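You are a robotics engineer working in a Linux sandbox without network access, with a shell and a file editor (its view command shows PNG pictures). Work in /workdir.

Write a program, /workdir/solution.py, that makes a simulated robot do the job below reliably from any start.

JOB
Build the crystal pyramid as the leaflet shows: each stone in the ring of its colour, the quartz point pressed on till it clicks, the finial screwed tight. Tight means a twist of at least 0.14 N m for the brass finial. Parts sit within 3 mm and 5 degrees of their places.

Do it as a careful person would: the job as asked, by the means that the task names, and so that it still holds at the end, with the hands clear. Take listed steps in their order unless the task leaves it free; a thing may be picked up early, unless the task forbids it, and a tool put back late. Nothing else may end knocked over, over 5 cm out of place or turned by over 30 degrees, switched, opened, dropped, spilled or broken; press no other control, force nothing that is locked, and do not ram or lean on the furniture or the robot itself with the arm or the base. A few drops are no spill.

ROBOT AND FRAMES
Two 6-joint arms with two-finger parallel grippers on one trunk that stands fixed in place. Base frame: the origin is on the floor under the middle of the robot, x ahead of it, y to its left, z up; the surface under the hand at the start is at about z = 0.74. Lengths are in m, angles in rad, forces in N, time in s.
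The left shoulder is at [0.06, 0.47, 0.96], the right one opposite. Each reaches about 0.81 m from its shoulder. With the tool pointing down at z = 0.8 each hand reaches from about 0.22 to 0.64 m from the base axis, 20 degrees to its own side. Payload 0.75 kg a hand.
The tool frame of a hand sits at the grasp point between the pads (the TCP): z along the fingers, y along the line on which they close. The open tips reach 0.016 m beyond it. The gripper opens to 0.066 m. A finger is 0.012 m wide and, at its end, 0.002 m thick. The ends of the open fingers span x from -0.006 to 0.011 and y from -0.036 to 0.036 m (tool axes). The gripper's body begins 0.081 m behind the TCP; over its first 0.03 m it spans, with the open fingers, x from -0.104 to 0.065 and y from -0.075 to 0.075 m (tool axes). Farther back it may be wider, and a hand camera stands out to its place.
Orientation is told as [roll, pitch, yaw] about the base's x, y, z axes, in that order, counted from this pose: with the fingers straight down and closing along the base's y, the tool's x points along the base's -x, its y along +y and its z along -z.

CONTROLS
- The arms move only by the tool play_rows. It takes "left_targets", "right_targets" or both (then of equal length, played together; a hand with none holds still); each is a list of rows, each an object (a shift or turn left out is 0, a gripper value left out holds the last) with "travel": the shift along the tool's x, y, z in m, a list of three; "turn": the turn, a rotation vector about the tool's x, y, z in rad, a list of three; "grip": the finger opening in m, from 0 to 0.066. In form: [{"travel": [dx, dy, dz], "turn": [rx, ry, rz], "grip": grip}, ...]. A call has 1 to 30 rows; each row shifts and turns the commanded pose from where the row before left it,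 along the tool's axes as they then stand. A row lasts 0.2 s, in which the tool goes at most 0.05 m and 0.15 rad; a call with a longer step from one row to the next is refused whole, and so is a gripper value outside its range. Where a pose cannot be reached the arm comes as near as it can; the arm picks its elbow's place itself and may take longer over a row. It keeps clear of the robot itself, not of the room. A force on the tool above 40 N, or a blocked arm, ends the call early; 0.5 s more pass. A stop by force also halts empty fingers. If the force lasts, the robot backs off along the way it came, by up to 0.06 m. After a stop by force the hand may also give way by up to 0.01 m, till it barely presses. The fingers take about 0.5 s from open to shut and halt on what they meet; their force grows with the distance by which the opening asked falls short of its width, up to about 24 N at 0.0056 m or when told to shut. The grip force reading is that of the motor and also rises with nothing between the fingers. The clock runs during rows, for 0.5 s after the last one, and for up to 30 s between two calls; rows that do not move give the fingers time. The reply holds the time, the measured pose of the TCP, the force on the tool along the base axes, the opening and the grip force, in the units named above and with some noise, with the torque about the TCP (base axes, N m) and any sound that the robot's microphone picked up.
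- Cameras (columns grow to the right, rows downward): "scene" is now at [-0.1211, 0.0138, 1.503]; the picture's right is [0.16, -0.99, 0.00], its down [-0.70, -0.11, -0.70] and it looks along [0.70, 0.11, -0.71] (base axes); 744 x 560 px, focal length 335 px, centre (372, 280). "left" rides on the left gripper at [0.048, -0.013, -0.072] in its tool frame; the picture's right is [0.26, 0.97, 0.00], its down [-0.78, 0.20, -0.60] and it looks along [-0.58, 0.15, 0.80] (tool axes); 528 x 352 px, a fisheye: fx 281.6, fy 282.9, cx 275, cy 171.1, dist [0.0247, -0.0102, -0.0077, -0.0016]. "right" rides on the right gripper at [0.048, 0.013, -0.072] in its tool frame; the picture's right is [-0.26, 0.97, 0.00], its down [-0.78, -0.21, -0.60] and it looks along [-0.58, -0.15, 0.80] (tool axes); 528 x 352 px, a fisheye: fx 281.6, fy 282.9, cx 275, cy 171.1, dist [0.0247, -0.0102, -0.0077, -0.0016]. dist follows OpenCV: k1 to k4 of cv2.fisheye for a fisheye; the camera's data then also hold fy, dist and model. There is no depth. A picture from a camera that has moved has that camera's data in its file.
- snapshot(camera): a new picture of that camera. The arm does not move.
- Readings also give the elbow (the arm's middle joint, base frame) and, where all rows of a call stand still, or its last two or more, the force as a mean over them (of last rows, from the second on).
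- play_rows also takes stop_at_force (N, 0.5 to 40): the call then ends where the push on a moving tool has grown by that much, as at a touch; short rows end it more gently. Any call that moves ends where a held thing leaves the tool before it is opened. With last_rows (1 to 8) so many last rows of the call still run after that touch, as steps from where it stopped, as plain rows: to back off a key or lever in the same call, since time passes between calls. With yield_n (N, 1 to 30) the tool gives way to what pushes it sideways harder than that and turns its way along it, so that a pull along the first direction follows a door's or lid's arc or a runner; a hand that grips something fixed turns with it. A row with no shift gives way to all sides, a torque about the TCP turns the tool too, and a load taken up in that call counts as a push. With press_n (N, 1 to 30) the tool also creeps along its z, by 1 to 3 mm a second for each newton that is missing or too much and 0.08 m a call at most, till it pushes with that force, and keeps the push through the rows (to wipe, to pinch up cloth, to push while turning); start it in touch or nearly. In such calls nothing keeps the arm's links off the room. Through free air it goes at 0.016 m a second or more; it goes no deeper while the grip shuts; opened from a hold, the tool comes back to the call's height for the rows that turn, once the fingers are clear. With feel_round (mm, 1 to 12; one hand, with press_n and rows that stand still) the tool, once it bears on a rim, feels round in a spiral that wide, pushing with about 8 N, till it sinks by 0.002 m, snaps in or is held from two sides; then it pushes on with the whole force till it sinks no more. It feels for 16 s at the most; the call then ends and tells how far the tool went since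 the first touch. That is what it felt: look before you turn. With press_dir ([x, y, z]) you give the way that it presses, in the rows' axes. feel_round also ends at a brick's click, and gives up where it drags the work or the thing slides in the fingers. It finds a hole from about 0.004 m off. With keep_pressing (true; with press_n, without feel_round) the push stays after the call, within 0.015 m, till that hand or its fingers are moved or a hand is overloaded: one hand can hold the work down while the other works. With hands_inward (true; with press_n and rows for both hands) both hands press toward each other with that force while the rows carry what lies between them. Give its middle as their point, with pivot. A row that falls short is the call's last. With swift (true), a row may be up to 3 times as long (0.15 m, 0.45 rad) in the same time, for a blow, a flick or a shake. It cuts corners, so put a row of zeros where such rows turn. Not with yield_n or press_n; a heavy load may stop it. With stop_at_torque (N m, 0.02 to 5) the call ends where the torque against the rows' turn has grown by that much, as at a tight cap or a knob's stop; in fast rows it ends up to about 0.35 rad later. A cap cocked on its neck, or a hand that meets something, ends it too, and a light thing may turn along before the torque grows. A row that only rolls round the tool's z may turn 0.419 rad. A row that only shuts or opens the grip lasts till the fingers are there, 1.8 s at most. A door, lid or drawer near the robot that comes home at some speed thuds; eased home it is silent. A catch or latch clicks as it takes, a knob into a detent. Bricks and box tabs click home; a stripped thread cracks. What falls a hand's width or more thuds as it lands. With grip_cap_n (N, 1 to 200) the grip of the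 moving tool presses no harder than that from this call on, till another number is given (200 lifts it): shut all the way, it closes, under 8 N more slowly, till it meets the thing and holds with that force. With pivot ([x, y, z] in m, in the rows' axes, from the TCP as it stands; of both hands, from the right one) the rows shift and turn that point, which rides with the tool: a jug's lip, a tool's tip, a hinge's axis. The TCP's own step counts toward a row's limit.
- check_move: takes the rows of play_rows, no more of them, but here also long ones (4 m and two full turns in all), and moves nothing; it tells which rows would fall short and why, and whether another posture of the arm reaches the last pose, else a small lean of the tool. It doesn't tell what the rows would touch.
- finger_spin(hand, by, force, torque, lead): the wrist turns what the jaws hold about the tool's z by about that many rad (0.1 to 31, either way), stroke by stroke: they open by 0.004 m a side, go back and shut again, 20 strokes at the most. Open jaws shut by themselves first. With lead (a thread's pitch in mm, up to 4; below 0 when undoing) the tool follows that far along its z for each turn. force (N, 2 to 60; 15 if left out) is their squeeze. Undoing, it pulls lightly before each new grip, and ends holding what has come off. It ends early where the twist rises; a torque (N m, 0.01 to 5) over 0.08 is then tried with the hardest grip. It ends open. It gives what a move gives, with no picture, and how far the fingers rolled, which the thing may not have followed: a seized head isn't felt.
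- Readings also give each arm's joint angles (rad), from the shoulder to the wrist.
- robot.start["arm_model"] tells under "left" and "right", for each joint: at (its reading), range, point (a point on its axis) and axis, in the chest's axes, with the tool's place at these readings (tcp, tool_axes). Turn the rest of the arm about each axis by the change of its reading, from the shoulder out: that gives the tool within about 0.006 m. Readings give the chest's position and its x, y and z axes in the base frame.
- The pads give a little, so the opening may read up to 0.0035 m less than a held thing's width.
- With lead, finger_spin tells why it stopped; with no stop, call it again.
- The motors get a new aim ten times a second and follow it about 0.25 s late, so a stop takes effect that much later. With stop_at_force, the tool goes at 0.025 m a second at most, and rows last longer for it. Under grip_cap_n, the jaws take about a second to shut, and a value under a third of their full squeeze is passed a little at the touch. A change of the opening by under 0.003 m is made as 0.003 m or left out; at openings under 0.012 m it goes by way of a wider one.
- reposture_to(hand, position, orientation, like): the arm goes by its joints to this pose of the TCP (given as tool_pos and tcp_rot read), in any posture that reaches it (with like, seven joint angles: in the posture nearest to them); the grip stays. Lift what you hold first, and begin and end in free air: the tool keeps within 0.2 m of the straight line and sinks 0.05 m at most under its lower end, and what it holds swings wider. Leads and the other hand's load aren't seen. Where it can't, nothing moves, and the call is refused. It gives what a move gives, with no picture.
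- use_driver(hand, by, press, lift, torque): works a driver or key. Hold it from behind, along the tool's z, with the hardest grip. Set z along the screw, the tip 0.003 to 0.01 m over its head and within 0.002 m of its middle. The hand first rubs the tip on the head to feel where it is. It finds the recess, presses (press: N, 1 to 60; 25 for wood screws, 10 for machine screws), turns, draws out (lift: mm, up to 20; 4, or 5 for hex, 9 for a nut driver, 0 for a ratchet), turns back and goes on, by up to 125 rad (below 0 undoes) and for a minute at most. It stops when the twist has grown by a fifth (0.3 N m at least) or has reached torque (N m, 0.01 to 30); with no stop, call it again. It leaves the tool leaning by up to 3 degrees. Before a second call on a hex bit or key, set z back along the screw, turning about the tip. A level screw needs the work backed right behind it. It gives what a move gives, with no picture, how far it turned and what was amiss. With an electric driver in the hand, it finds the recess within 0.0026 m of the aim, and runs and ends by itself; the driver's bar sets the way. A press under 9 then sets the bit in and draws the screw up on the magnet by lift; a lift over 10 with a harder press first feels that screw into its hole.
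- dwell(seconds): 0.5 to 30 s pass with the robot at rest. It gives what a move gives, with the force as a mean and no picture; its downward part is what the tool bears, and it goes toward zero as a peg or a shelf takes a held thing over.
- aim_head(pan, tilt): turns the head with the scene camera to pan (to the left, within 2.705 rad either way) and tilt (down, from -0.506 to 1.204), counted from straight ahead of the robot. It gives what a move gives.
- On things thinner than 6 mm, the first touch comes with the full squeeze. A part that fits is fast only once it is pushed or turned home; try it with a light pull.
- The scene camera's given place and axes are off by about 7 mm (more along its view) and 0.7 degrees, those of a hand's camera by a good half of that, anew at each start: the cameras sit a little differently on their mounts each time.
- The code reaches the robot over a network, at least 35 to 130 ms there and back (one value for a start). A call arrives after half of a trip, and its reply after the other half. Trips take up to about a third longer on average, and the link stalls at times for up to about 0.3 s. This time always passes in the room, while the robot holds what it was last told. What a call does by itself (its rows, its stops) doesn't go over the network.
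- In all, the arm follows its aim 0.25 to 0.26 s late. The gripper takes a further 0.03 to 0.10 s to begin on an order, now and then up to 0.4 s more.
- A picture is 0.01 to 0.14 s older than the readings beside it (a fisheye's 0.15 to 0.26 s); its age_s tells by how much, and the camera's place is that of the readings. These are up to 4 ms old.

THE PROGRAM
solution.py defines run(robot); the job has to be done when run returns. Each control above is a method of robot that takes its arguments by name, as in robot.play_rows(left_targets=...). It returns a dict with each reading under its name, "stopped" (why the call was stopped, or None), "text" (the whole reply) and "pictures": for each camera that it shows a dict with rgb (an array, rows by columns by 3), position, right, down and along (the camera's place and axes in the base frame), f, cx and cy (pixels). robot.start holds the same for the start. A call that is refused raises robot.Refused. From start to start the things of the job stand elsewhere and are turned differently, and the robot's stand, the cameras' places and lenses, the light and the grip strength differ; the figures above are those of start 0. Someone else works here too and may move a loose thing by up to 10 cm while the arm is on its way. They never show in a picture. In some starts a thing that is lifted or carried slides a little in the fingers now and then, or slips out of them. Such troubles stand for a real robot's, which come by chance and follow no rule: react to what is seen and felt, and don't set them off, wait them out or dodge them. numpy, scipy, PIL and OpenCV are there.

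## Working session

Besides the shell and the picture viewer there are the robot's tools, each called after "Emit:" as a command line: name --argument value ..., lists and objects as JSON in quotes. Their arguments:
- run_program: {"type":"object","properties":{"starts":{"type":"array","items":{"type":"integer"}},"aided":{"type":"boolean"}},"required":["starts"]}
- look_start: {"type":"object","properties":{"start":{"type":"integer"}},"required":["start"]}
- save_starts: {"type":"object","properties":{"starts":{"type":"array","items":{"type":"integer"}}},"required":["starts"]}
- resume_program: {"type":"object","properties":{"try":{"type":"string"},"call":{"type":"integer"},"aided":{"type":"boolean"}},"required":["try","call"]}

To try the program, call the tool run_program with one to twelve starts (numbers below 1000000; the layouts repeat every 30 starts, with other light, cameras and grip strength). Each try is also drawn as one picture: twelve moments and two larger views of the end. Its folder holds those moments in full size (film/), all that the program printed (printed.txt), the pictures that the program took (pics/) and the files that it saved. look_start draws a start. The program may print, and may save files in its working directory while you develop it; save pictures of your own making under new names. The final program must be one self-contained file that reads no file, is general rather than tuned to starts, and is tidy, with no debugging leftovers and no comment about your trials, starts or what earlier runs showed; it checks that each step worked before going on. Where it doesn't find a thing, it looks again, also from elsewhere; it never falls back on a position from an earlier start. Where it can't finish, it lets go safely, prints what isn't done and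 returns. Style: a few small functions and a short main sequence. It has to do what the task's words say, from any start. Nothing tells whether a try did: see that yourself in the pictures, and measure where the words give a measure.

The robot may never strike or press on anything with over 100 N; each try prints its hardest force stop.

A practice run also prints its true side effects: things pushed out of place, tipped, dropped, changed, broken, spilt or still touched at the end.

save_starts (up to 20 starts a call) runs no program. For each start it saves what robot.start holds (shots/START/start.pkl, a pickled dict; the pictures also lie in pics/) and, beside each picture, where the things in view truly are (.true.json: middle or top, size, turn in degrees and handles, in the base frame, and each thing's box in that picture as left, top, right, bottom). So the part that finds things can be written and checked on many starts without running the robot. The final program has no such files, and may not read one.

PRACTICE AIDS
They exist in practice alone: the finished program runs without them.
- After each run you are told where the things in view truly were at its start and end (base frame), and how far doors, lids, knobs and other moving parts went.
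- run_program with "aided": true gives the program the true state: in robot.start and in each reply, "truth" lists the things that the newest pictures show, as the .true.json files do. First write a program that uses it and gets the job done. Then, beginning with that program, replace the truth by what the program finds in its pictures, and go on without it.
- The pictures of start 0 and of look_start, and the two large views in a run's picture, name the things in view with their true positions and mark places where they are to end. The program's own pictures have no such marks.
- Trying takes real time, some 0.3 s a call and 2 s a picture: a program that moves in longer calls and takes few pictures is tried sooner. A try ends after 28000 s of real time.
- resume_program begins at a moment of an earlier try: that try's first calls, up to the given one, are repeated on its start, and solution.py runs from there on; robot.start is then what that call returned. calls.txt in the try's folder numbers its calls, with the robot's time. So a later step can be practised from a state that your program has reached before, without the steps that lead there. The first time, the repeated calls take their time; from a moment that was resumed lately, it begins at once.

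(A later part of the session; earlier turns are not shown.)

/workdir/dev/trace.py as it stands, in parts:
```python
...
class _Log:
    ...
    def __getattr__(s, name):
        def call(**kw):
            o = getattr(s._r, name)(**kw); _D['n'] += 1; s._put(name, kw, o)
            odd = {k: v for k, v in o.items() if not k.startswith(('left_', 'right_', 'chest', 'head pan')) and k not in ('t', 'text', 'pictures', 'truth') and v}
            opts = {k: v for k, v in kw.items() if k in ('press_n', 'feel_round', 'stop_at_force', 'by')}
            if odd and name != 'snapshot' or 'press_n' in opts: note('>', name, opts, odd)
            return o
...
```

```bash
cd /workdir; cat runs/011_start35/notes.txt | cut -c1-260 | head -330
```

```text
   0     0  get_bearings
   4     5   calibrate
   5    12    > play_rows {} {"right joints allow a turn about the tool's z of": [5.236, -0.873]}
   7    15    > play_rows {} {"right joints allow a turn about the tool's z of": [5.061, -1.047]}
   9    17    > play_rows {} {"right joints allow a turn about the tool's z of": [4.887, -1.047]}
  11    23    > play_rows {} {"right joints allow a turn about the tool's z of": [4.887, -1.222]}
  13    27    > play_rows {} {"right joints allow a turn about the tool's z of": [3.84, -2.094]}
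  15    30    > play_rows {} {"right joints allow a turn about the tool's z of": [2.967, -2.967]}
  17    34    > play_rows {} {"right joints allow a turn about the tool's z of": [1.396, -4.538]}
  19    41    > play_rows {} {"right joints allow a turn about the tool's z of": [2.967, -2.967]}
  20    47    > play_rows {} {"left joints allow a turn about the tool's z of": [0.873, -5.061]}
  22    52    > play_rows {} {"left joints allow a turn about the tool's z of": [1.047, -4.887]}
  24    55    > play_rows {} {"left joints allow a turn about the tool's z of": [1.047, -4.887]}
  26    58    > play_rows {} {"left joints allow a turn about the tool's z of": [1.92, -4.189]}
  28    62    > play_rows {} {"left joints allow a turn about the tool's z of": [2.967, -2.967]}
  30    65    > play_rows {} {"left joints allow a turn about the tool's z of": [4.189, -1.745]}
  32    69    > play_rows {} {"left joints allow a turn about the tool's z of": [4.712, -1.222]}
  33    69    fit #14 PLINTH q0.96 c0.94 [  2.4   6.3 -13.2 -60.4 -45.4 -69.2]
  33    69   look_around
  34    80    > play_rows {} {"left joints allow a turn about the tool's z of": [1.745, -4.189]}
  35    83    > play_rows {} {"left joints allow a turn about the tool's z of": [1.047, -5.061]}
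  37    90    > play_rows {} {"left joints allow a turn about the tool's z of": [3.142, -2.967]}
  39    92    > play_rows {} {"left joints allow a turn about the tool's z of": [2.967, -2.967]}
  41    96    > play_rows {} {"left joints allow a turn about the tool's z of": [1.92, -4.014]}
  43   100    > play_rows {} {"left joints allow a turn about the tool's z of": [2.967, -2.967]}
  44   106    > play_rows {} {"right joints allow a turn about the tool's z of": [5.061, -1.047]}
  46   111    > play_rows {} {"right joints allow a turn about the tool's z of": [2.967, -2.967]}
  48   114    > play_rows {} {"right joints allow a turn about the tool's z of": [2.967, -2.967]}
  50   117    > play_rows {} {"right joints allow a turn about the tool's z of": [4.014, -1.92]}
  52   122    > play_rows {} {"right joints allow a turn about the tool's z of": [2.967, -2.967]}
  53   122  draw_plinth_near
  53   122   ferry coil
  53   122    ferry_plan plan(2.6 left 10)
  53   122    pick left coil [ 0  0 25]
  54   156     > play_rows {} {"left joints allow a turn about the tool's z of": [4.189, -1.745]}
  55   158     > play_rows {} {"left joints allow a turn about the tool's z of": [4.189, -1.745]}
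  56   159     > play_rows {} {"left joints allow a turn about the tool's z of": [4.363, -1.745]}
  57   159     fit #23 COIL q0.86 c0.96 [-1.1 -0.7 -0.4 -0.  -0.1 -0. ]
  58   160     > play_rows {} {"left joints allow a turn about the tool's z of": [4.363, -1.745]}
  59   162     > play_rows {'stop_at_force': 15} {"left joints allow a turn about the tool's z of": [4.363, -1.745]}
  60   163     > play_rows {} {"left joints allow a turn about the tool's z of": [4.363, -1.745]}
  60   163     settled 0 [ 0.2 -0.6  0.3] [ 1.   0.8 -3.4]
  61   164     > play_rows {} {"left joints allow a turn about the tool's z of": [4.363, -1.745]}
  61   164     grip 17.3 32.9
  61   164    lift left
  62   166     > play_rows {} {"left joints allow a turn about the tool's z of": [4.363, -1.745]}
  63   166     fit #24 COIL q0.77 c0.79 [ 0.7  0.2  0.1  4.9  0.6 -0. ]
  63   166    set_down left [303 264 740]
  64   168     > play_rows {} {"left joints allow a turn about the tool's z of": [4.189, -1.745]}
  65   172     > play_rows {} {"left joints allow a turn about the tool's z of": [5.411, -0.524]}
  66   173     > play_rows {} {"left joints allow a turn about the tool's z of": [5.411, -0.524]}
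  67   175     > play_rows {} {"left joints allow a turn about the tool's z of": [5.411, -0.524]}
  68   175     fit #25 COIL q0.79 c0.88 [ 0.   0.2  0.2  7.5 -6.6  0.1]
  69   177     > play_rows {} {"left joints allow a turn about the tool's z of": [5.585, -0.524]}
  70   178     > play_rows {'stop_at_force': 6} {"left joints allow a turn about the tool's z of": [5.585, -0.524]}
  70   178     steered {'stop_at_force': 6} left [0.3 0.2 1. ] z -1.01 [0.  1.1 4.3]
  71   179     > play_rows {} {"left joints allow a turn about the tool's z of": [5.585, -0.524]}
  72   180     > play_rows {} {"left joints allow a turn about the tool's z of": [5.411, -0.524]}
  72   180   ferry pink stone
  72   180    ferry_plan plan(2.2 left 10)
  72   180    pick left pink stone [ 1 -4 30]
  73   183     > play_rows {} {"left joints allow a turn about the tool's z of": [5.411, -0.524]}
  74   190     > play_rows {} {"left joints allow a turn about the tool's z of": [2.618, -3.316]}
  75   191     > play_rows {} {"left joints allow a turn about the tool's z of": [2.618, -3.491]}
  76   192     > play_rows {} {"left joints allow a turn about the tool's z of": [2.618, -3.491]}
  77   193     > play_rows {} {"left joints allow a turn about the tool's z of": [2.618, -3.491]}
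  78   193     fit #26 pink q0.76 c0.97 [-0.  -0.5 -0.2  0.  -0.   0. ]
  79   195     > play_rows {} {"left joints allow a turn about the tool's z of": [2.618, -3.491]}
  80   196     > play_rows {} {"left joints allow a turn about the tool's z of": [2.618, -3.491]}
  81   198     > play_rows {'stop_at_force': 15} {"left joints allow a turn about the tool's z of": [2.618, -3.491]}
  82   199     > play_rows {} {"left joints allow a turn about the tool's z of": [2.618, -3.491]}
  82   199     settled 0 [ 0.5 -0.7  0.5] [-1.3 -2.6  0.5]
  83   200     > play_rows {} {"left joints allow a turn about the tool's z of": [2.618, -3.491]}
  83   200     grip 18.2 33.3
  83   200    lift left
  84   202     > play_rows {} {"left joints allow a turn about the tool's z of": [2.618, -3.491]}
  85   202     fit #27 pink q0.76 c0.84 [  0.2   0.   -0.6 -66.9 -16.4  -0.2]
  85   202    set_down left [363 359 740]
  86   203     > play_rows {} {"left joints allow a turn about the tool's z of": [2.618, -3.491]}
  87   205     > play_rows {} {"left joints allow a turn about the tool's z of": [2.793, -3.142]}
  88   207     > play_rows {} {"left joints allow a turn about the tool's z of": [2.793, -3.142]}
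  89   208     > play_rows {} {"left joints allow a turn about the tool's z of": [2.793, -3.142]}
  90   208     fit #28 pink q0.86 c0.97 [ -1.3   2.3   1.5 108.4  43.5   1.4]
  91   209     > play_rows {} {"left joints allow a turn about the tool's z of": [2.967, -3.142]}
  92   211     > play_rows {'stop_at_force': 6} {"left joints allow a turn about the tool's z of": [2.967, -3.142]}
  92   211     steered {'stop_at_force': 6} left [0. 0. 2.] z -0.03 [-0.3  0.6  1.2]
  93   212     > play_rows {} {"left joints allow a turn about the tool's z of": [2.967, -3.142]}
  94   214     > play_rows {} {"left joints allow a turn about the tool's z of": [2.793, -3.142]}
  94   214   ferry finial
  94   214    ferry_plan plan(3.8 right 0)
  94   214    pick right finial [ 2  0 26]
  95   215     > play_rows {} {"left joints allow a turn about the tool's z of": [2.793, -3.142]}
  96   218     > play_rows {} {"left joints allow a turn about the tool's z of": [2.967, -2.967]}
  97   223     > play_rows {} {"right joints allow a turn about the tool's z of": [1.92, -4.014]}
  98   223     fit #29 FINIAL q0.87 c0.98 [ 0.2 -0.5 -0.5  0.   0.  -0. ]
  99   224     > play_rows {} {"right joints allow a turn about the tool's z of": [1.92, -4.014]}
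 100   225     > play_rows {} {"right joints allow a turn about the tool's z of": [1.92, -4.014]}
 101   227     > play_rows {'stop_at_force': 15} {"right joints allow a turn about the tool's z of": [1.92, -4.014]}
 102   228     > play_rows {} {"right joints allow a turn about the tool's z of": [1.92, -4.014]}
 102   228     settled 0 [-0.3 -0.4 -0.7] [5.8 1.1 1. ]
 103   229     > play_rows {} {"right joints allow a turn about the tool's z of": [1.92, -4.014]}
 103   229     grip 25.9 33.2
 103   229    lift right
 104   231     > play_rows {} {"right joints allow a turn about the tool's z of": [1.92, -4.014]}
 105   231     fit #30 FINIAL q0.91 c0.96 [-0.7  0.2  1.   1.8 10.6 -0. ]
 105   231    set_down right [244 -44 740]
 106   232     > play_rows {} {"right joints allow a turn about the tool's z of": [1.92, -4.014]}
 107   234     > play_rows {} {"right joints allow a turn about the tool's z of": [1.92, -4.189]}
 108   235     > play_rows {} {"right joints allow a turn about the tool's z of": [1.92, -4.189]}
 109   236     > play_rows {} {"right joints allow a turn about the tool's z of": [1.92, -4.189]}
 110   236     fit #31 FINIAL q0.91 c0.94 [-0.2 -0.   0.2  0.9  1.6  0. ]
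 111   238     > play_rows {} {"right joints allow a turn about the tool's z of": [1.92, -4.189]}
 112   240     > play_rows {'stop_at_force': 6} {'stopped': "stopped in row 5 (right hand): the force on the tool changed by as much as was asked; the commanded pose now lies on the row's line, as far along as the tool got", "right joints allow a turn about th
 112   240     steered {'stop_at_force': 6} left [1.4 1.1 2.8] z 0.77 [-1.3 -1.1 -0.2]
 113   241     > play_rows {} {"right joints allow a turn about the tool's z of": [1.92, -4.189]}
 114   243     > play_rows {} {"right joints allow a turn about the tool's z of": [1.92, -4.189]}
 114   243   pick left plinth [  2 -82  36]
 115   244    > play_rows {} {"right joints allow a turn about the tool's z of": [1.92, -4.189]}
 117   249    > play_rows {} {"right joints allow a turn about the tool's z of": [2.967, -2.967]}
 118   254    > play_rows {} {"left joints allow a turn about the tool's z of": [2.094, -3.84]}
 119   255    > play_rows {} {"left joints allow a turn about the tool's z of": [2.094, -3.84]}
 120   256    > play_rows {} {"left joints allow a turn about the tool's z of": [2.094, -3.84]}
 121   256    fit #32 PLINTH q0.95 c0.93 [-0.   0.3 -0.4  0.6 -0.6 -2.4]
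 122   257    > play_rows {} {"left joints allow a turn about the tool's z of": [2.094, -3.84]}
 123   258    > play_rows {} {"left joints allow a turn about the tool's z of": [2.094, -3.84]}
 124   260    > play_rows {'stop_at_force': 15} {"left joints allow a turn about the tool's z of": [2.094, -3.84]}
 125   261    > play_rows {} {"left joints allow a turn about the tool's z of": [2.094, -3.84]}
 126   261    > play_rows {} {"left joints allow a turn about the tool's z of": [2.094, -3.84]}
 127   262    > play_rows {} {"left joints allow a turn about the tool's z of": [2.094, -3.84]}
 128   263    > play_rows {} {"left joints allow a turn about the tool's z of": [2.094, -3.84]}
 128   263    settled 3 [-1.1 -0.1 -0.5] [4.  2.3 6. ]
 129   264    > play_rows {} {"left joints allow a turn about the tool's z of": [2.094, -3.84]}
 129   264    grip 21.1 32.4
 130   270   > play_rows {} {"left joints allow a turn about the tool's z of": [2.443, -3.491]}
 131   271   > play_rows {} {"left joints allow a turn about the tool's z of": [2.443, -3.491]}
 132   273   > play_rows {} {"left joints allow a turn about the tool's z of": [2.443, -3.491]}
 133   274   > play_rows {} {"left joints allow a turn about the tool's z of": [2.443, -3.491]}
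 134   276   > play_rows {} {"left joints allow a turn about the tool's z of": [2.967, -2.967]}
 135   276   fit #33 PLINTH q0.94 c0.88 [ 0.8 -0.5  1.   0.3 -1.2 -8.5]
 135   276   calibrate
 136   283    > play_rows {} {"left joints allow a turn about the tool's z of": [0.349, -5.585]}
 137   284    > play_rows {} {"left joints allow a turn about the tool's z of": [0.349, -5.585]}
 139   287    > play_rows {} {"left joints allow a turn about the tool's z of": [0.873, -5.061]}
 141   290    > play_rows {} {"left joints allow a turn about the tool's z of": [0.873, -5.061]}
 143   293    > play_rows {} {"left joints allow a turn about the tool's z of": [1.745, -4.189]}
 145   297    > play_rows {} {"left joints allow a turn about the tool's z of": [2.967, -2.967]}
 147   301    > play_rows {} {"left joints allow a turn about the tool's z of": [4.189, -1.745]}
 148   301    fit #39 PLINTH q0.96 c0.91 [  0.3  -2.4   0.5  -3.5  -4.8 -65.4]
 148   301  fit_part spindle
 148   301   seating_plan plan(3.6 left 10)
 148   301   pick left spindle [ 0  0 42]
 149   309    > play_rows {} {"left joints allow a turn about the tool's z of": [5.061, -0.873]}
 150   311    > play_rows {} {"left joints allow a turn about the tool's z of": [5.061, -0.873]}
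 151   312    > play_rows {} {"left joints allow a turn about the tool's z of": [5.061, -0.873]}
 152   312    fit #40 SPINDLE q0.68 c0.91 [ -1.7  -2.6  -0.1 -12.5  22.3  -0.1]
 153   313    > play_rows {} {"left joints allow a turn about the tool's z of": [5.061, -0.873]}
 154   314    > play_rows {} {"left joints allow a turn about the tool's z of": [5.061, -0.873]}
 155   317    > play_rows {'stop_at_force': 15} {"left joints allow a turn about the tool's z of": [5.061, -0.873]}
 156   318    > play_rows {} {"left joints allow a turn about the tool's z of": [5.061, -0.873]}
 156   318    settled 0 [-0.3  0.3  1.5] [-2.   1.5 -1. ]
 157   319    > play_rows {} {"left joints allow a turn about the tool's z of": [5.061, -0.873]}
 157   319    grip 10.7 33.4
 157   319   lift left
 158   321    > play_rows {} {"left joints allow a turn about the tool's z of": [5.061, -0.873]}
 159   321    fit #41 SPINDLE q0.67 c0.92 [ 0.3  1.5 -0.5  5.4 -8.5  0.2]
 159   321   insert left [331 110 750]
 160   323    > play_rows {} {"left joints allow a turn about the tool's z of": [5.061, -0.873]}
 161   329    > play_rows {} {"left joints allow a turn about the tool's z of": [2.269, -3.84]}
 162   333    > play_rows {} {"left joints allow a turn about the tool's z of": [1.396, -4.712]}
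 163   334    > play_rows {} {"left joints allow a turn about the tool's z of": [1.396, -4.712]}
 164   336    > play_rows {} {"left joints allow a turn about the tool's z of": [1.396, -4.712]}
 165   336    fit #42 SPINDLE q0.80 c0.88 [-0.4  1.4 -0.8 11.9  7.9 -0.1]
 165   336    fit #42 PLINTH q0.95 c0.83 [ 0.2 -0.1 -0.3  2.4 -2.2 -0.1]
 166   338    > play_rows {} {"left joints allow a turn about the tool's z of": [1.396, -4.712]}
 167   338    > play_rows {} {"left joints allow a turn about the tool's z of": [1.396, -4.712]}
 168   338    fit #43 SPINDLE q0.80 c0.89 [-0.2  0.3 -0.2 -2.3  2.8  0.1]
 168   338    fit #43 PLINTH q0.95 c0.80 [ 0.2 -0.2  0.3  1.8 -3.4 -6.3]
 169   340    > play_rows {} {"left joints allow a turn about the tool's z of": [1.396, -4.712]}
 170   340    > play_rows {} {"left joints allow a turn about the tool's z of": [1.222, -4.712]}
 171   341    > play_rows {} {"left joints allow a turn about the tool's z of": [1.396, -4.712]}
 172   342    > play_rows {} {"left joints allow a turn about the tool's z of": [1.396, -4.712]}
 173   343    > play_rows {} {"left joints allow a turn about the tool's z of": [1.396, -4.712]}
 173   343    settled 5 [-1.2  0.6 -0.8] [6.2 3.6 2.3]
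 174   346    > play_rows {'stop_at_force': 8} {'stopped': "stopped in row 9 (left hand): the force on the tool changed by as much as was asked; the commanded pose now lies on the row's line, as far along as the tool got", "left joints allow a turn about the t
 174   346    steered {'stop_at_force': 8} left [-0.1 -0.5  6. ] z 10.24 [-0.8  0.5  2.8]
 175   346   > play_rows {} {"left joints allow a turn about the tool's z of": [1.396, -4.712]}
 176   349   > play_rows {} {"left joints allow a turn about the tool's z of": [1.396, -4.712]}
 177   350   > play_rows {} {"left joints allow a turn about the tool's z of": [1.396, -4.712]}
 178   350  fit_part disc
 178   350   seating_plan plan(3.5 left 10)
 178   350   pick left disc [ 0  0 20]
 179   352    > play_rows {} {"left joints allow a turn about the tool's z of": [1.396, -4.712]}
 181   359    > play_rows {} {"left joints allow a turn about the tool's z of": [4.363, -1.745]}
 182   363    > play_rows {} {"left joints allow a turn about the tool's z of": [5.236, -0.698]}
 183   364    > play_rows {} {"left joints allow a turn about the tool's z of": [5.236, -0.698]}
 184   366    > play_rows {} {"left joints allow a turn about the tool's z of": [5.236, -0.698]}
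 185   366    fit #45 DISC q0.85 c0.95 [-1.1 -0.2 -2.7 -0.2  0.  -0. ]
 186   367    > play_rows {} {"left joints allow a turn about the tool's z of": [5.236, -0.698]}
 187   368    > play_rows {} {"left joints allow a turn about the tool's z of": [5.236, -0.698]}
 188   370    > play_rows {'stop_at_force': 15} {"left joints allow a turn about the tool's z of": [5.236, -0.698]}
 189   372    > play_rows {} {"left joints allow a turn about the tool's z of": [5.411, -0.698]}
 190   372    > play_rows {} {"left joints allow a turn about the tool's z of": [5.411, -0.698]}
 191   373    > play_rows {} {"left joints allow a turn about the tool's z of": [5.411, -0.698]}
 192   374    > play_rows {} {"left joints allow a turn about the tool's z of": [5.411, -0.698]}
 193   375    > play_rows {} {"left joints allow a turn about the tool's z of": [5.411, -0.698]}
 194   376    > play_rows {} {"left joints allow a turn about the tool's z of": [5.411, -0.698]}
 194   376    settled 5 [1.1 0.3 1.1] [ 0.7  4.  -7.8]
 195   377    > play_rows {} {"left joints allow a turn about the tool's z of": [5.411, -0.698]}
 195   377    grip 48.3 32.7
 195   377   lift left
 196   379    > play_rows {} {"left joints allow a turn about the tool's z of": [5.411, -0.698]}
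 197   379    fit #46 DISC q0.66 c0.95 [-0.5 -0.5  0.1 11.4  2.9  0.6]
 197   379   insert left [331 110 766]
 198   381    > play_rows {} {"left joints allow a turn about the tool's z of": [5.236, -0.698]}
 199   388    > play_rows {} {"left joints allow a turn about the tool's z of": [2.269, -3.665]}
 200   391    > play_rows {} {"left joints allow a turn about the tool's z of": [1.396, -4.712]}
 201   393    > play_rows {} {"left joints allow a turn about the tool's z of": [1.396, -4.712]}
 202   393    > play_rows {} {"left joints allow a turn about the tool's z of": [1.396, -4.712]}
 203   393    fit #47 DISC q0.83 c0.95 [  0.1  -0.5   0.7 -21.6  -0.2   0.1]
 203   393    fit #47 PLINTH q0.93 c0.82 [ 0.5  0.9 -0.1  1.5 -2.9  4.1]
 204   395    > play_rows {} {"left joints allow a turn about the tool's z of": [1.396, -4.712]}
 205   395    fit #48 DISC q0.84 c0.95 [  0.2  -0.3  -0.3 -41.4 -11.3   0.3]
 205   395    fit #48 PLINTH q0.94 c0.85 [-0.6 -0.7 -0.5  0.1 -3.4  1.1]
 206   397    > play_rows {} {"left joints allow a turn about the tool's z of": [1.222, -4.712]}
 207   398    > play_rows {} {"left joints allow a turn about the tool's z of": [1.222, -4.712]}
 207   398    settled 2 [-0.  -0.4 -0.6] [4.5 0.5 2.8]
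 208   402    > play_rows {'stop_at_force': 8} {'stopped': "stopped in row 18 (left hand): the force on the tool changed by as much as was asked; the commanded pose now lies on the row's line, as far along as the tool got", "left joints allow a turn about the 
 208   402    steered {'stop_at_force': 8} left [0.2 0.6 6.5] z 26.0 [-0.6  0.2  0.3]
 209   403   > play_rows {} {"left joints allow a turn about the tool's z of": [1.222, -4.712]}
 210   405   > play_rows {} {"left joints allow a turn about the tool's z of": [1.222, -4.712]}
 211   405   > play_rows {} {"left joints allow a turn about the tool's z of": [1.222, -4.712]}
 212   405  fit_part coil
 212   405   seating_plan plan(2.9 left 10)
 212   405   pick left coil [-4  0 25]
 213   408    > play_rows {} {"left joints allow a turn about the tool's z of": [1.222, -4.712]}
 215   412    > play_rows {} {"left joints allow a turn about the tool's z of": [2.269, -3.665]}
 216   413    > play_rows {} {"left joints allow a turn about the tool's z of": [2.269, -3.665]}
 217   415    > play_rows {} {"left joints allow a turn about the tool's z of": [2.269, -3.665]}
 218   415    fit #50 COIL q0.49 c0.87 [-0.1 -0.6 -0.2  0.   0.1 -0. ]
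 218   415    fit #50 COIL q0.57 c0.87 [-0.6  0.7 -0.   0.   0.1 -0. ]
 218   415    fit #50 COIL q0.08 c0.92 [-5.8  2.2  0.  -0.  -0.   0. ]
 218   415    TROUBLE the coil has moved
 219   416  > play_rows {} {"left joints allow a turn about the tool's z of": [2.269, -3.665]}
 220   418  > play_rows {} {"left joints allow a turn about the tool's z of": [2.269, -3.665]}
 220   418  fit_part coil
 220   418   seating_plan plan(2.9 left 10)
 220   418   pick left coil [ 0  0 25]
 221   425    > play_rows {} {"left joints allow a turn about the tool's z of": [5.236, -0.873]}
 222   427    > play_rows {} {"left joints allow a turn about the tool's z of": [5.411, -0.524]}
 223   427    fit #51 COIL q0.78 c0.93 [-0.8  1.1 -0.   0.1  0.   0. ]
 224   428    > play_rows {} {"left joints allow a turn about the tool's z of": [5.411, -0.524]}
 225   430    > play_rows {'stop_at_force': 15} {"left joints allow a turn about the tool's z of": [5.411, -0.524]}
 226   432    > play_rows {} {"left joints allow a turn about the tool's z of": [5.585, -0.524]}
 227   432    > play_rows {} {"left joints allow a turn about the tool's z of": [5.585, -0.524]}
 227   432    settled 1 [-0.  -0.3 -0.6] [ 0.5 -6.5  1.8]
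 228   433    > play_rows {} {"left joints allow a turn about the tool's z of": [5.585, -0.524]}
 228   433    grip 17.3 32.7
 228   433   lift left
 229   435    > play_rows {} {"left joints allow a turn about the tool's z of": [5.411, -0.524]}
 230   435    fit #52 COIL q0.68 c0.82 [ 0.  -0.  -0.6  5.  -0.5 -0. ]
 230   435   insert left [331 110 776]
 231   437    > play_rows {} {"left joints allow a turn about the tool's z of": [5.411, -0.524]}
 232   441    > play_rows {} {"left joints allow a turn about the tool's z of": [4.538, -1.396]}
 233   441    fit #53 COIL q0.66 c0.83 [ 0.   0.1 -0.2 -1.3 -1.  -0. ]
 233   441    fit #53 PLINTH q0.94 c0.84 [-0.5 -0.9  0.2 -3.  -0.2 -1.9]
 234   442    > play_rows {} {"left joints allow a turn about the tool's z of": [4.538, -1.396]}
 235   442    fit #54 COIL q0.72 c0.86 [-0.1  0.8 -0.4 14.8  2.9  0. ]
 235   442    fit #54 PLINTH q0.95 c0.87 [ 0.1  0.5 -0.2 -2.9 -0.3  2. ]
 236   443    > play_rows {} {"left joints allow a turn about the tool's z of": [4.538, -1.396]}
 237   444    > play_rows {} {"left joints allow a turn about the tool's z of": [4.538, -1.396]}
 238   445    > play_rows {} {"left joints allow a turn about the tool's z of": [4.538, -1.396]}
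 239   446    > play_rows {} {"left joints allow a turn about the tool's z of": [4.538, -1.396]}
 240   446    > play_rows {} {"left joints allow a turn about the tool's z of": [4.538, -1.396]}
 240   446    settled 5 [ 0.3 -0.7 -1.2] [ 3.9 -1.4  3. ]
 241   451    > play_rows {'stop_at_force': 8} {'stopped': "stopped in row 15 (left hand): the force on the tool changed by as much as was asked; the commanded pose now lies on the row's line, as far along as the tool got", "left joints allow a turn about the 
 241   451    steered {'stop_at_force': 8} left [0.  0.6 5.8] z 35.62 [-0.5  1.5 -1.1]
 242   452   > play_rows {} {"left joints allow a turn about the tool's z of": [4.538, -1.396]}
 243   453   > play_rows {} {"left joints allow a turn about the tool's z of": [4.538, -1.396]}
 244   454   > play_rows {} {"left joints allow a turn about the tool's z of": [4.538, -1.396]}
 245   454  fit_part quartz point
 245   454   seating_plan plan(4.7 left 20)
 245   454   pick left quartz point [-2  0 30]
 246   456    > play_rows {} {"left joints allow a turn about the tool's z of": [4.538, -1.396]}
 248   460    > play_rows {} {"left joints allow a turn about the tool's z of": [3.491, -2.443]}
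 249   462    > play_rows {} {"left joints allow a turn about the tool's z of": [3.491, -2.443]}
 250   463    > play_rows {} {"left joints allow a turn about the tool's z of": [3.665, -2.443]}
 251   463    fit #56 QUARTZ q0.64 c0.68 [-3.7  0.4  0.1  0.2  0.   0. ]
 251   463    fit #56 QUARTZ q0.64 c0.68 [2.3 0.4 0.1 0.2 0.  0. ]
 252   464    > play_rows {} {"left joints allow a turn about the tool's z of": [3.665, -2.443]}
 253   465    > play_rows {} {"left joints allow a turn about the tool's z of": [3.665, -2.443]}
 254   466    > play_rows {} {"left joints allow a turn about the tool's z of": [3.665, -2.443]}
 255   468    > play_rows {} {"left joints allow a turn about the tool's z of": [3.665, -2.443]}
 256   469    > play_rows {} {"left joints allow a turn about the tool's z of": [3.665, -2.443]}
 257   470    > play_rows {} {"left joints allow a turn about the tool's z of": [3.665, -2.443]}
 258   473    > play_rows {'stop_at_force': 15} {"left joints allow a turn about the tool's z of": [3.665, -2.443]}
 259   475    > play_rows {} {"left joints allow a turn about the tool's z of": [3.665, -2.443]}
 259   475    settled 0 [ 1.  -0.4  0.9] [ 2.5 -5.7  1.3]
 260   476    > play_rows {} {"left joints allow a turn about the tool's z of": [3.665, -2.443]}
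 260   476    grip 17.8 32.8
 260   476   lift left
 261   478    > play_rows {} {"left joints allow a turn about the tool's z of": [3.665, -2.443]}
 262   478    fit #57 QUARTZ q0.68 c0.29 [  2.2   0.1  -1.    2.8 -44.7   0.1]
 262   478   insert left [331 110 800]
 263   480    > play_rows {} {"left joints allow a turn about the tool's z of": [3.491, -2.443]}
 264   483    > play_rows {} {"left joints allow a turn about the tool's z of": [4.712, -1.222]}
 265   483    fit #58 QUARTZ q0.69 c0.24 [-0.2  0.1  0.1  1.  15.3 -0. ]
 265   483    fit #58 PLINTH q0.95 c0.83 [-1.  -0.9  0.4 -2.2  2.2 -0.1]
 266   484    > play_rows {} {"left joints allow a turn about the tool's z of": [4.712, -1.222]}
 267   484    fit #59 QUARTZ q0.60 c0.27 [ 0.3  0.2 -0.2  0.3 -4.2  0.2]
 267   484    fit #59 PLINTH q0.95 c0.86 [ 2.1  1.3  0.7 -0.1 -0.   0.5]
 268   486    > play_rows {} {"left joints allow a turn about the tool's z of": [4.712, -1.222]}
 269   486    > play_rows {} {"left joints allow a turn about the tool's z of": [4.712, -1.222]}
 270   487    > play_rows {} {"left joints allow a turn about the tool's z of": [4.712, -1.222]}
 270   487    settled 3 [-0.2  0.2 -0.2] [-0.4  1.  -1.2]
 271   489    > play_rows {'stop_at_force': 8} {'stopped': "stopped in row 7 (left hand): the force on the tool changed by as much as was asked; the commanded pose now lies on the row's line, as far along as the tool got", "left joints allow a turn about the t
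 271   489    steered {'stop_at_force': 8} left [ 1.6 -0.2 10. ] z 64.71 [-0.8  1.4  4. ]
 272   494   > play_rows {'press_n': 26} {"left joints allow a turn about the tool's z of": [4.712, -1.222], 'heard': 'snap'}
 272   494   pressed [ 3.2 -3.2 -2.6] z 62.17 [-6.1 10.1 25.2]
 273   495   > play_rows {} {"left joints allow a turn about the tool's z of": [4.712, -1.222]}
 274   497   > play_rows {} {"left joints allow a turn about the tool's z of": [4.712, -1.222]}
 275   498   > play_rows {} {"left joints allow a turn about the tool's z of": [4.712, -1.222]}
 276   498  fit_part tall post
 276   498   seating_plan plan(3.1 left 0)
 276   498   pick left tall post [ 0  2 48]
 277   501    > play_rows {} {"left joints allow a turn about the tool's z of": [4.712, -1.222]}
 279   505    > play_rows {} {"left joints allow a turn about the tool's z of": [5.061, -1.047]}
 280   506    > play_rows {} {"left joints allow a turn about the tool's z of": [5.061, -1.047]}
 281   507    > play_rows {} {"left joints allow a turn about the tool's z of": [5.061, -1.047]}
 282   507    fit #61 TALL_POST q0.69 c0.95 [-2.3  0.1 -0.   8.  13.3 -0. ]
 283   508    > play_rows {} {"left joints allow a turn about the tool's z of": [5.061, -1.047]}
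```

View /workdir/runs/011_start35/film.png

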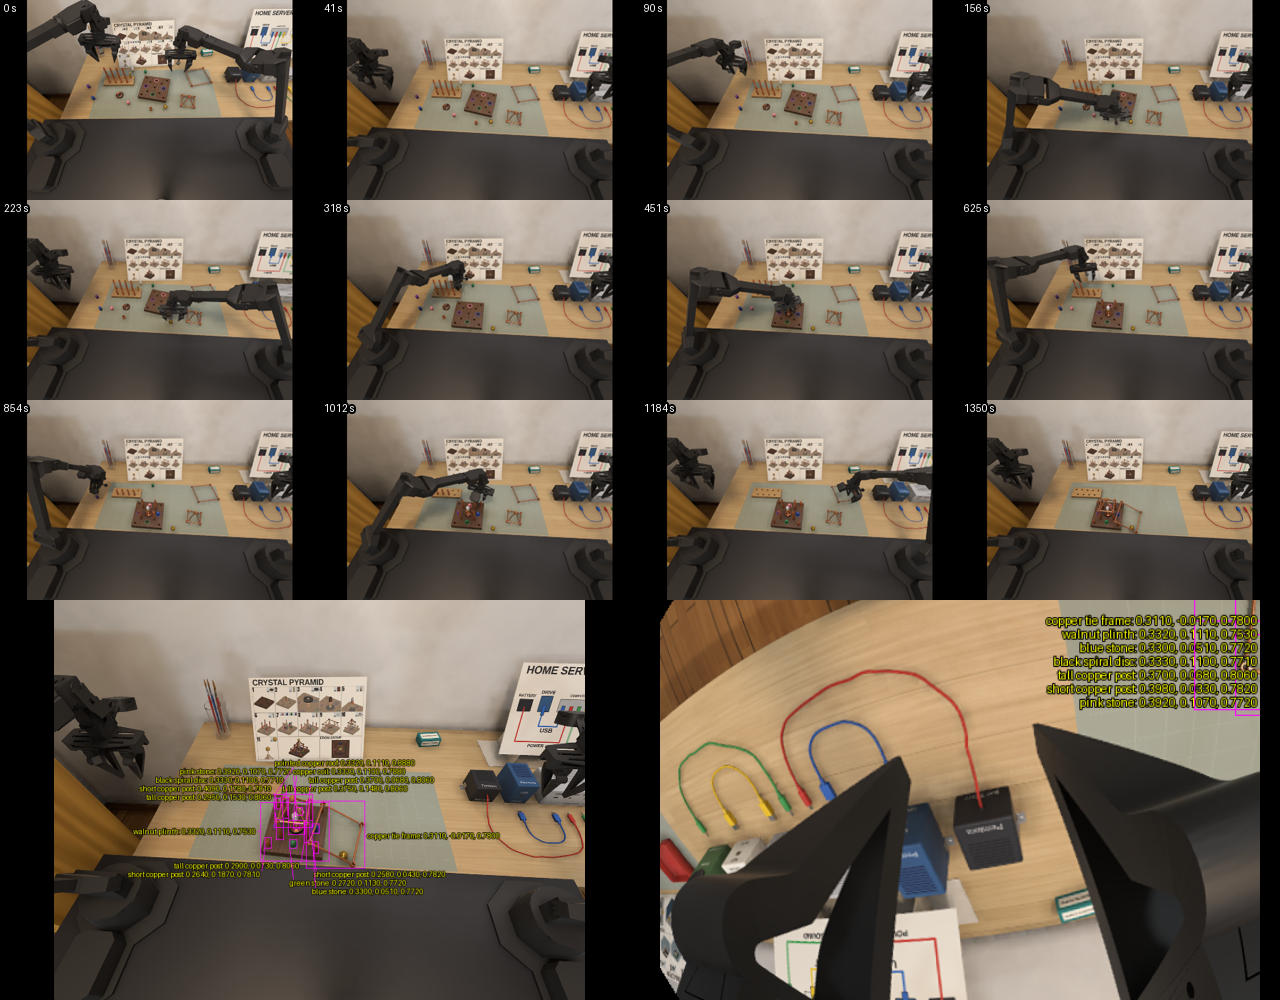

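```bash
cd /workdir; cat > dev/n.sh <<'EOF'
#!/bin/bash
# dev/n.sh run_dir from to [pattern]
awk -v a=${2:-0} -v b=${3:-99999} '($1+0>=a && $1+0<=b)' runs/$1/notes.txt | grep -v "play_rows {[^}]*} {\"[a-z]* joints allow" | grep -v "force on the tool changed by as much" | sed -E 's/"[a-z]+ joints allow a turn[^]]*\],? ?//; s/ +/ /g; s/\[ /[/g; s/\{.stop_at_force.: ([0-9]+)\}/F\1/' | grep -E "${4:-.}" | cut -c1-220
EOF
chmod +x dev/n.sh; sed -i "s/and k not in ('t', 'text', 'pictures', 'truth') and v}/and k not in ('t', 'text', 'pictures', 'truth') and v and 'joints allow' not in k and 'changed by as much' not in str(v)}/" dev/trace.py; dev/n.sh 011_start35 283 620 'fit_part|plan|steered|press|TROUBLE|grip|>'; dev/n.sh 011_start35 620
```

```text
 291 519 grip 10.7 33.3
 304 547 steered F8 left [-0.5 0.5 6.6] z 10.48 [-0.8 1.2 -0.5]
 308 552 fit_part tall post
 308 552 seating_plan plan(2.7 left 0)
 322 582 grip 10.7 33.3
 339 610 steered F8 left [-0.2 0.2 5.9] z 10.09 [0.7 0.5 2.6]
 343 615 fit_part tall post
 343 615 seating_plan plan(2.7 left 0)
 355 640 grip 10.7 33.2
 370 662 steered F8 left [0.8 -0.5 18.4] z 22.33 [1.2 -2.3 -1.4]
 371 680 pressed [-0.6 -0.9 -13.9] z 8.47 [-1.3 4.7 12.1]
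 375 685 fit_part tall post
 375 685 seating_plan plan(1.9 left 0)
 389 706 grip 10.9 32.6
 400 724 steered F8 left [0.9 -0. 6.1] z 10.75 [0.4 -1. 4.4]
 404 729 fit_part blue stone
 404 729 seating_plan plan(5.6 left 20)
 415 745 grip 18.2 32.6
 431 766 steered F8 left [1.1 -1. 7.3] z 18.98 [1.7 -3.1 2.9]
 435 770 fit_part pink stone
 435 770 seating_plan plan(5.3 left 20)
 446 787 grip 18.2 33.1
 462 815 steered F8 left [2.1 -2.1 15.7] z 27.42 [1.4 -1.4 2.5]
 463 827 > play_rows {'press_n': 8, 'feel_round': 4} {'stopped': 'stopped in row 1 (left hand): it sank and bears again, or is held from two sides; the commanded pose is now the measured one', 'the left tool went since t
 463 827 pressed [-1.3 4.5 -9.4] z 18.02 [0.7 -0.5 4.3]
 467 831 fit_part purple stone
 467 831 seating_plan plan(4.9 left 30)
 481 860 grip 18.2 33.0
 497 884 steered F8 left [1.3 -2. 15.2] z 26.88 [1.2 -1.5 3.3]
 498 894 > play_rows {'press_n': 8, 'feel_round': 4} {'stopped': 'stopped in row 1 (left hand): it sank and bears again, or is held from two sides; the commanded pose is now the measured one', 'the left tool went since t
 498 894 pressed [-2.4 5.4 -9.2] z 17.77 [0.2 -1.6 1.9]
 502 898 fit_part green stone
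 502 898 seating_plan plan(6.6 left 20)
 517 922 grip 18.1 33.4
 533 943 steered F8 left [-0.3 0.2 12.6] z 25.18 [-1. 1.3 -0.6]
 534 961 > play_rows {'press_n': 8, 'feel_round': 4} {'left hand out of reach, approached as far as the arm can': "row 1 (row 1: the arm would meet the robot's body; short by 0.0 m and 0.0 rad)", 'the left tool went sinc
 534 961 pressed [-1.2 -0.8 -8.3] z 16.95 [10.1 -6.7 4.2]
 538 965 fit_part short post
 538 965 seating_plan plan(3.0 left 0)
 550 987 grip 10.6 33.4
 565 1009 steered F8 left [0.4 0.3 7.3] z 10.72 [-0.2 0. 1.8]
 569 1013 fit_part short post
 569 1013 seating_plan plan(2.0 left 0)
 580 1032 grip 10.6 33.6
 593 1049 steered F8 left [0.8 -1.7 21.3] z 25.75 [0.1 1.2 -0.2]
 594 1053 > play_rows {'press_n': 8, 'feel_round': 4} {'stopped': 'stopped in row 1 (left hand): it sank and bears again, or is held from two sides; the commanded pose is now the measured one', 'the left tool went since 
 594 1053 pressed [-1.5 1.2 -16.3] z 9.5 [0.1 -0.7 5.1]
 598 1057 fit_part short post
 598 1057 seating_plan plan(2.1 left 0)
 611 1074 grip 10.6 32.9
 620 1087 fit #114 SHORT_POST q0.78 c0.93 [0.1 -0.3 -0.5 1.8 1.7 -0. ]
 620 1087 fit #114 PLINTH q0.75 c0.87 [0.3 -0.5 -0.7 -0.9 0.2 -0.9]
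 622 1089 settled 2 [-0.4 -0.4 0.1] [-1.4 -5.4 -1.5]
 623 1091 steered F8 left [-0.2 1.4 22.6] z 25.97 [-0.6 -1.5 2.2]
 624 1104 > play_rows {'press_n': 8, 'feel_round': 4} {'stopped': 'stopped in row 1 (left hand): it sank and bears again, or is held from two sides; the commanded pose is now the measured one', 'the left tool went since 
 624 1104 pressed [1.7 -3.6 -18.5] z 7.52 [0. 1.3 0.9]
 628 1108 fit_part short post
 628 1108 seating_plan plan(1.8 left 0)
 628 1108 pick left short post [0 2 44]
 635 1122 fit #116 SHORT_POST q0.80 c0.92 [-2.3 -1.7 -0.2 -13. 13.1 0. ]
 639 1128 settled 0 [-1. -0.1 0.2] [-0.7 -0.8 0.2]
 640 1129 grip 10.6 33.2
 640 1129 lift left
 642 1131 fit #117 SHORT_POST q0.74 c0.93 [-0.2 1.3 -0.9 16.8 -0.8 -0. ]
 642 1131 insert left [254 42 750]
 647 1140 fit #118 SHORT_POST q0.54 c0.93 [-0.2 -0.2 0.1 19.6 11.8 -0.1]
 647 1140 fit #118 PLINTH q0.64 c0.86 [0.9 1.3 -0.6 -0.1 -0.6 -3.3]
 649 1142 fit #119 SHORT_POST q0.57 c0.92 [0.1 -0.3 0.9 -6.5 -4. -0. ]
 649 1142 fit #119 PLINTH q0.71 c0.89 [-0.2 0.2 -0.4 -0.1 -0.5 3. ]
 654 1147 settled 5 [-0.3 0.4 -1.1] [-1.7 -0.3 1.4]
 655 1149 steered F8 left [0.5 -0.3 23.8] z 27.39 [-0.2 -1. -0.4]
 656 1167 pressed [-0.1 3.4 -15.6] z 11.85 [-5.1 2.1 11. ]
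 660 1172 fit_part tie frame
 660 1172 seating_plan plan(3.4 right 0)
 660 1172 pick right tie frame [-72 2 20]
 665 1184 fit #121 TIE q0.48 c0.91 [-0.2 -0.1 0.2 0.3 -0.3 0.8]
 665 1184 fit #121 TIE q0.49 c0.91 [-0.2 -0.1 0.2 0.2 -0.3 88.2]
 665 1184 fit #121 TIE q0.15 c0.39 [0.7 3.1 -0.2 0.1 0.1 20.9]
 669 1190 settled 0 [-0.6 0.1 -0.2] [0.7 1.6 2.5]
 670 1191 grip 5.1 32.9
 670 1191 lift right
 672 1192 fit #122 TIE q0.61 c0.87 [-0.4 -1.1 -2.7 -5.9 42.1 -10.4]
 672 1192 insert right [331 110 800]
 680 1206 fit #123 TIE q0.58 c0.38 [-0.2 1.8 1.3 0.8 -7.8 -2.2]
 680 1206 fit #123 PLINTH q0.80 c0.88 [-1.4 -1.3 -0.8 -0.8 -0.8 -8.9]
 685 1211 fit #124 TIE q0.49 c0.47 [-0. -2.3 2.6 -40.7 -17.4 -10.1]
 685 1211 fit #124 PLINTH q0.84 c0.88 [-0. -0.4 0.1 -0.9 0.4 4.9]
 690 1216 settled 5 [0.1 -1.3 -3.3] [-8.3 -0.1 1.8]
 691 1217 steered F8 left [2.7 -4.1 14.3] z 67.77 [2. 4.6 1.2]
 695 1221 fit_part pyramid frame
 695 1221 seating_plan plan(3.0 right 30)
 695 1221 pick right pyramid frame [0 -8 70]
 702 1236 fit #126 PYRAMID q0.74 c0.95 [-0.8 -0.8 -0.8 -0.9 0.6 -0.4]
 707 1243 settled 0 [-0.5 -0.3 -0.2] [1.9 -1.9 1. ]
 708 1244 grip 17.3 33.2
 708 1244 lift right
 710 1246 fit #127 PYRAMID q0.73 c0.90 [-0.4 0.3 1.3 -1.8 7.8 1.5]
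 710 1246 insert right [329 112 850]
 715 1256 fit #128 PYRAMID q0.70 c0.91 [0.3 0.8 -1.9 20.6 -8.1 -2.4]
 715 1256 fit #128 PLINTH q0.77 c0.92 [0.5 0.3 -0. 0.2 0.1 1. ]
 718 1259 fit #129 PYRAMID q0.73 c0.90 [-0.1 -0.1 -0.1 -1.8 1. -2.1]
 718 1259 fit #129 PLINTH q0.89 c0.72 [-0.5 0.7 -0.6 0.4 -0. -2.4]
 723 1263 settled 5 [-1.3 0.1 -4.4] [1.6 -5.6 -1.8]
 724 1265 steered F8 left [-1.2 0.5 6.7] z 110.03 [1.8 3.4 -1.1]
 728 1269 fit_part finial
 728 1269 seating_plan plan(2.2 left 0)
 728 1269 pick left finial [2 0 26]
 735 1286 fit #131 FINIAL q0.14 c0.00 [-3.6 -6.4 -0. 0. -0. 0. ]
 735 1286 fit #131 FINIAL q0.78 c0.98 [-2.4 1.7 -0.8 -0. -0. -0. ]
 735 1286 TROUBLE the finial has moved
 737 1290 fit_part finial
 737 1290 seating_plan plan(inf left None)
 737 1290 ferry finial
 737 1290 ferry_plan plan(3.8 right 0)
 737 1290 pick right finial [1 -1 26]
 742 1304 fit #132 FINIAL q0.85 c0.98 [0.8 -0.2 -0.3 0. -0. -0. ]
 746 1309 settled 0 [0.1 0.5 1.8] [-5.1 1.5 6.2]
 747 1310 grip 25.8 33.3
 747 1310 lift right
 749 1312 fit #133 FINIAL q0.87 c0.98 [-0.4 0.5 1.6 21.7 20.9 0.1]
 749 1312 set_down right [256 -33 740]
 754 1320 fit #134 FINIAL q0.80 c0.98 [-0.9 1.2 3.2 12.4 8.4 -0. ]
 756 1324 > play_rows F6 {'right hand out of reach, approached as far as the arm can': "row 4 (row 4: the arm would meet the robot's body; short by 0.003 m and 0.0 rad)", }
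 756 1324 steered F6 left [7.2 -1.6 7.5] z 5.48 [4.2 -4.4 18.2]
 758 1326 seating_plan plan(2.2 left 0)
 758 1326 pick left finial [-1 -1 26]
 765 1342 fit #135 FINIAL q0.06 c0.15 [4.3 -0.9 -0. 0. -0. -0. ]
 765 1342 fit #135 FINIAL q0.82 c0.98 [-0.6 1.9 -0.3 0. -0. -0. ]
 765 1342 TROUBLE the finial has moved
 768 1350 END cpu 97.99
```

```bash
cd /workdir; dev/n.sh 011_start37 100 300 'fit_part|plan|steered|press|TROUBLE|grip|>|fit #.*(DISC|QUARTZ)'; echo; dev/n.sh 011_start36 50 360 'fit_part|plan|steered|press|TROUBLE|>'; dev/n.sh 011_start36 360; echo; dev/n.sh 011_start44 50 60 'fit|plan|TROUB'; dev/n.sh 011_start30 50 60 'fit|plan|TROUB'; tail -3 runs/011_start39/calls.txt | cut -c1-300
```

```text
 107 239 fit_part spindle
 107 239 seating_plan plan(3.2 left 10)
 117 259 grip 10.9 29.3
 131 282 steered F8 left [0.7 -1.8 22. ] z 25.69 [-0.9 2. 2.4]
 132 287 > play_rows {'press_n': 8, 'feel_round': 4} {'stopped': 'stopped in row 1 (left hand): it sank and bears again, or is held from two sides; the commanded pose is now the measured one', 'the left tool went since t
 132 287 pressed [0.2 0.6 -14.7] z 11.03 [-1.4 1.3 5.4]
 136 292 fit_part disc
 136 292 seating_plan plan(3.5 left 10)
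 143 308 fit #39 DISC q0.89 c0.92 [0.8 0.6 -1. 0.1 -0.1 -0. ]
 149 314 > play_rows {} {'stopped': 'stopped in row 1 (left hand): the force on the tool passed its limit at 40 N (the readings are from after the stop); the commanded pose is now the measured one', 'stops so far': '1, t
 149 314 grip 51.2 0.1
 151 316 fit #40 DISC q0.40 c0.54 [-0.6 0.3 -1.2 2.1 4.6 0.1]
 153 319 > reposture_to {} {'stops so far': '1, the hardest at 40 N'}
 158 331 fit #41 DISC q0.40 c0.87 [-2.3 0.2 -1.3 0.1 14.2 -0. ]
 161 333 fit #42 DISC q0.27 c0.84 [-0.4 0. 1. 0.3 22.8 0.1]
 164 340 steered F8 left [1.1 0.4 3.8] z 23.41 [-0.3 0.8 1.1]
 168 343 fit_part coil
 168 343 seating_plan plan(4.5 left 10)
 170 346 > reposture_to {} {'stops so far': '1, the hardest at 40 N'}
 181 359 grip 17.2 28.8
 192 380 steered F8 left [1. 0.1 0.4] z 30.5 [0.4 0.3 0.7]
 196 384 fit_part quartz point
 196 384 seating_plan plan(3.7 right 20)
 200 394 fit #49 QUARTZ q0.69 c0.38 [-1.5 0.5 -0.3 -0.2 -0.1 -0. ]
 200 394 fit #49 QUARTZ q0.67 c0.38 [-1.5 0.5 -0.3 -0.2 -0.1 -0. ]
 200 394 TROUBLE the quartz point is not where it was

 53 122 ferry_plan plan(3.0 left 10)
 72 182 steered F6 left [0.5 -0.1 1.4] z -0.6 [0. -0.1 4.1]
 74 184 ferry_plan plan(2.3 left 0)
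 95 215 steered F6 left [-0.5 -0.5 2.8] z 0.85 [-0.4 0.4 2.8]
 127 273 fit_part spindle
 127 273 seating_plan plan(3.7 left 10)
 151 314 steered F8 left [1.9 -1.3 22.5] z 26.77 [-0.3 -0.8 1.2]
 152 332 pressed [-3.1 4.1 -16.6] z 10.17 [-7.3 0.1 9.7]
 156 337 fit_part disc
 156 337 seating_plan plan(3.4 left 10)
 180 369 steered F8 left [0.5 -1.8 50.8] z 70.97 [-0.8 0.2 1.3]
 181 382 pressed [5.3 -1.2 0. ] z 70.99 [1.9 -1.3 9.6]
 191 394 steered F8 left [0.3 0.1 5.8] z 26.38 [-0.3 -0.3 1.8]
 195 397 fit_part coil
 195 397 seating_plan plan(6.3 right 30)
 225 440 steered F8 left [0.2 1.2 5.7] z 34.28 [-0.2 -1.3 4.8]
 229 444 fit_part quartz point
 229 444 seating_plan plan(3.3 left 10)
 249 479 steered F8 left [1.4 -2. 14.7] z 69.35 [0.4 0.1 3.2]
 250 488 > play_rows {'press_n': 8, 'feel_round': 4} {'stopped': 'stopped in row 1 (left hand): it sank and bears again, or is held from two sides; the commanded pose is now the measured one', 'the left tool went since t
 250 488 pressed [-3.9 -0.7 -8. ] z 61.37 [-0.5 2.1 4.8]
 251 493 pressed [2.9 -2.2 -2.7] z 58.73 [-8.1 10.7 26.8]
 255 498 fit_part tall post
 255 498 seating_plan plan(2.7 left 0)
 278 537 steered F8 left [1.7 -1.4 22.9] z 27.18 [1.6 -1.4 0.9]
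 279 545 > play_rows {'press_n': 8, 'feel_round': 4} {'stopped': 'stopped in row 1 (left hand): it sank and bears again, or is held from two sides; the commanded pose is now the measured one', 'the left tool went since t
 279 545 pressed [-2.2 0.5 -16.5] z 10.65 [0.9 -0.3 3.6]
 283 551 fit_part tall post
 283 551 seating_plan plan(2.8 left 0)
 309 598 steered F8 left [0.6 -0.4 7.1] z 10.96 [-0.4 0.3 4.3]
 313 603 fit_part tall post
 313 603 seating_plan plan(2.7 left 0)
 337 640 steered F8 left [1. -1.9 21.3] z 26.14 [0.1 -1.2 4.4]
 338 652 > play_rows {'press_n': 8, 'feel_round': 4} {'stopped': 'stopped in row 1 (left hand): it sank and bears again, or is held from two sides; the commanded pose is now the measured one', 'the left tool went since t
 338 652 pressed [-1.6 3.8 -16.6] z 9.6 [-0.9 1.2 4.9]
 342 657 fit_part tall post
 342 657 seating_plan plan(2.3 left 0)
 361 693 fit #76 TALL_POST q0.88 c0.94 [-0.3 -0.1 0.6 0.5 1.3 0. ]
 361 693 fit #76 PLINTH q0.90 c0.77 [-0.3 0.8 -1.3 -2. 1.5 -2.2]
 363 695 fit #77 TALL_POST q0.81 c0.94 [-0. 0.1 0.1 1.2 0.4 -0. ]
 363 695 fit #77 PLINTH q0.93 c0.78 [0.1 0. -0.1 -2.1 1.4 0.8]
 368 700 settled 5 [0.2 -0.3 0.2] [-2. 1.3 -3.9]
 369 702 steered F8 left [1.6 -1.4 23.1] z 26.98 [0.7 -0.7 2.4]
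 370 710 > play_rows {'press_n': 8, 'feel_round': 4} {'stopped': 'stopped in row 1 (left hand): it sank and bears again, or is held from two sides; the commanded pose is now the measured one', 'the left tool went since t
 370 710 pressed [-3.4 1.7 -16.4] z 10.55 [-1.3 1.2 -1. ]
 374 716 fit_part blue stone
 374 716 seating_plan plan(5.3 left 30)
 374 716 pick left blue stone [0 4 29]
 380 726 fit #79 blue q0.83 c0.91 [-1.2 0.2 -0.2 0. -0.1 -0. ]
 384 731 settled 0 [-0.7 0.3 -1. ] [5.3 -0.1 -8.9]
 385 732 grip 18.5 33.8
 385 732 lift left
 387 734 fit #80 blue q0.87 c0.79 [0. 2. 1.7 43.3 -2.9 -0.3]
 387 734 insert left [388 140 758]
 391 743 > play_rows {} {'stopped': 'stopped in row 7 (left hand): the held thing left the tool; the commanded pose is now the measured one', 'stopped in row 7 (left hand)': 'the held thing left the tool; the commanded p
 391 743 TROUBLE stopped in row 7 (left hand): the held thing left the tool; the commanded pose is now the measured one
 391 743 END cpu 72.38

 53 121 ferry_plan plan(3.5 left 10)
 57 160 fit #23 DISC q0.04 c0.01 [-2.5 6.1 0.1 -0. -0. 0. ]
 57 160 fit #23 DISC q0.23 c0.65 [0.5 3.1 0.1 -0. -0. 0. ]
 57 160 fit #23 DISC q0.12 c0.63 [0.5 4.8 -0.1 -0. 0. -0. ]
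 57 160 fit #23 DISC q0.22 c0.58 [1.2 -0.3 -0.1 -0. -0. 0. ]
 57 160 fit #23 DISC q0.31 c0.91 [0.5 4. 0.1 0. -0. -0. ]
 57 160 TROUBLE the disc is not where it was
 54 118 ferry_plan plan(2.6 left 10)
 58 155 fit #23 DISC q0.03 c0.03 [3.9 -5.1 0. 0. 0. -0. ]
 58 155 fit #23 DISC q0.68 c0.83 [-0.1 2.5 -1.2 0.1 0.1 -0. ]
 58 155 TROUBLE the disc has moved
18 28.0 s snapshot
19 35.2 s play_rows
20 40.5 s play_rows
```

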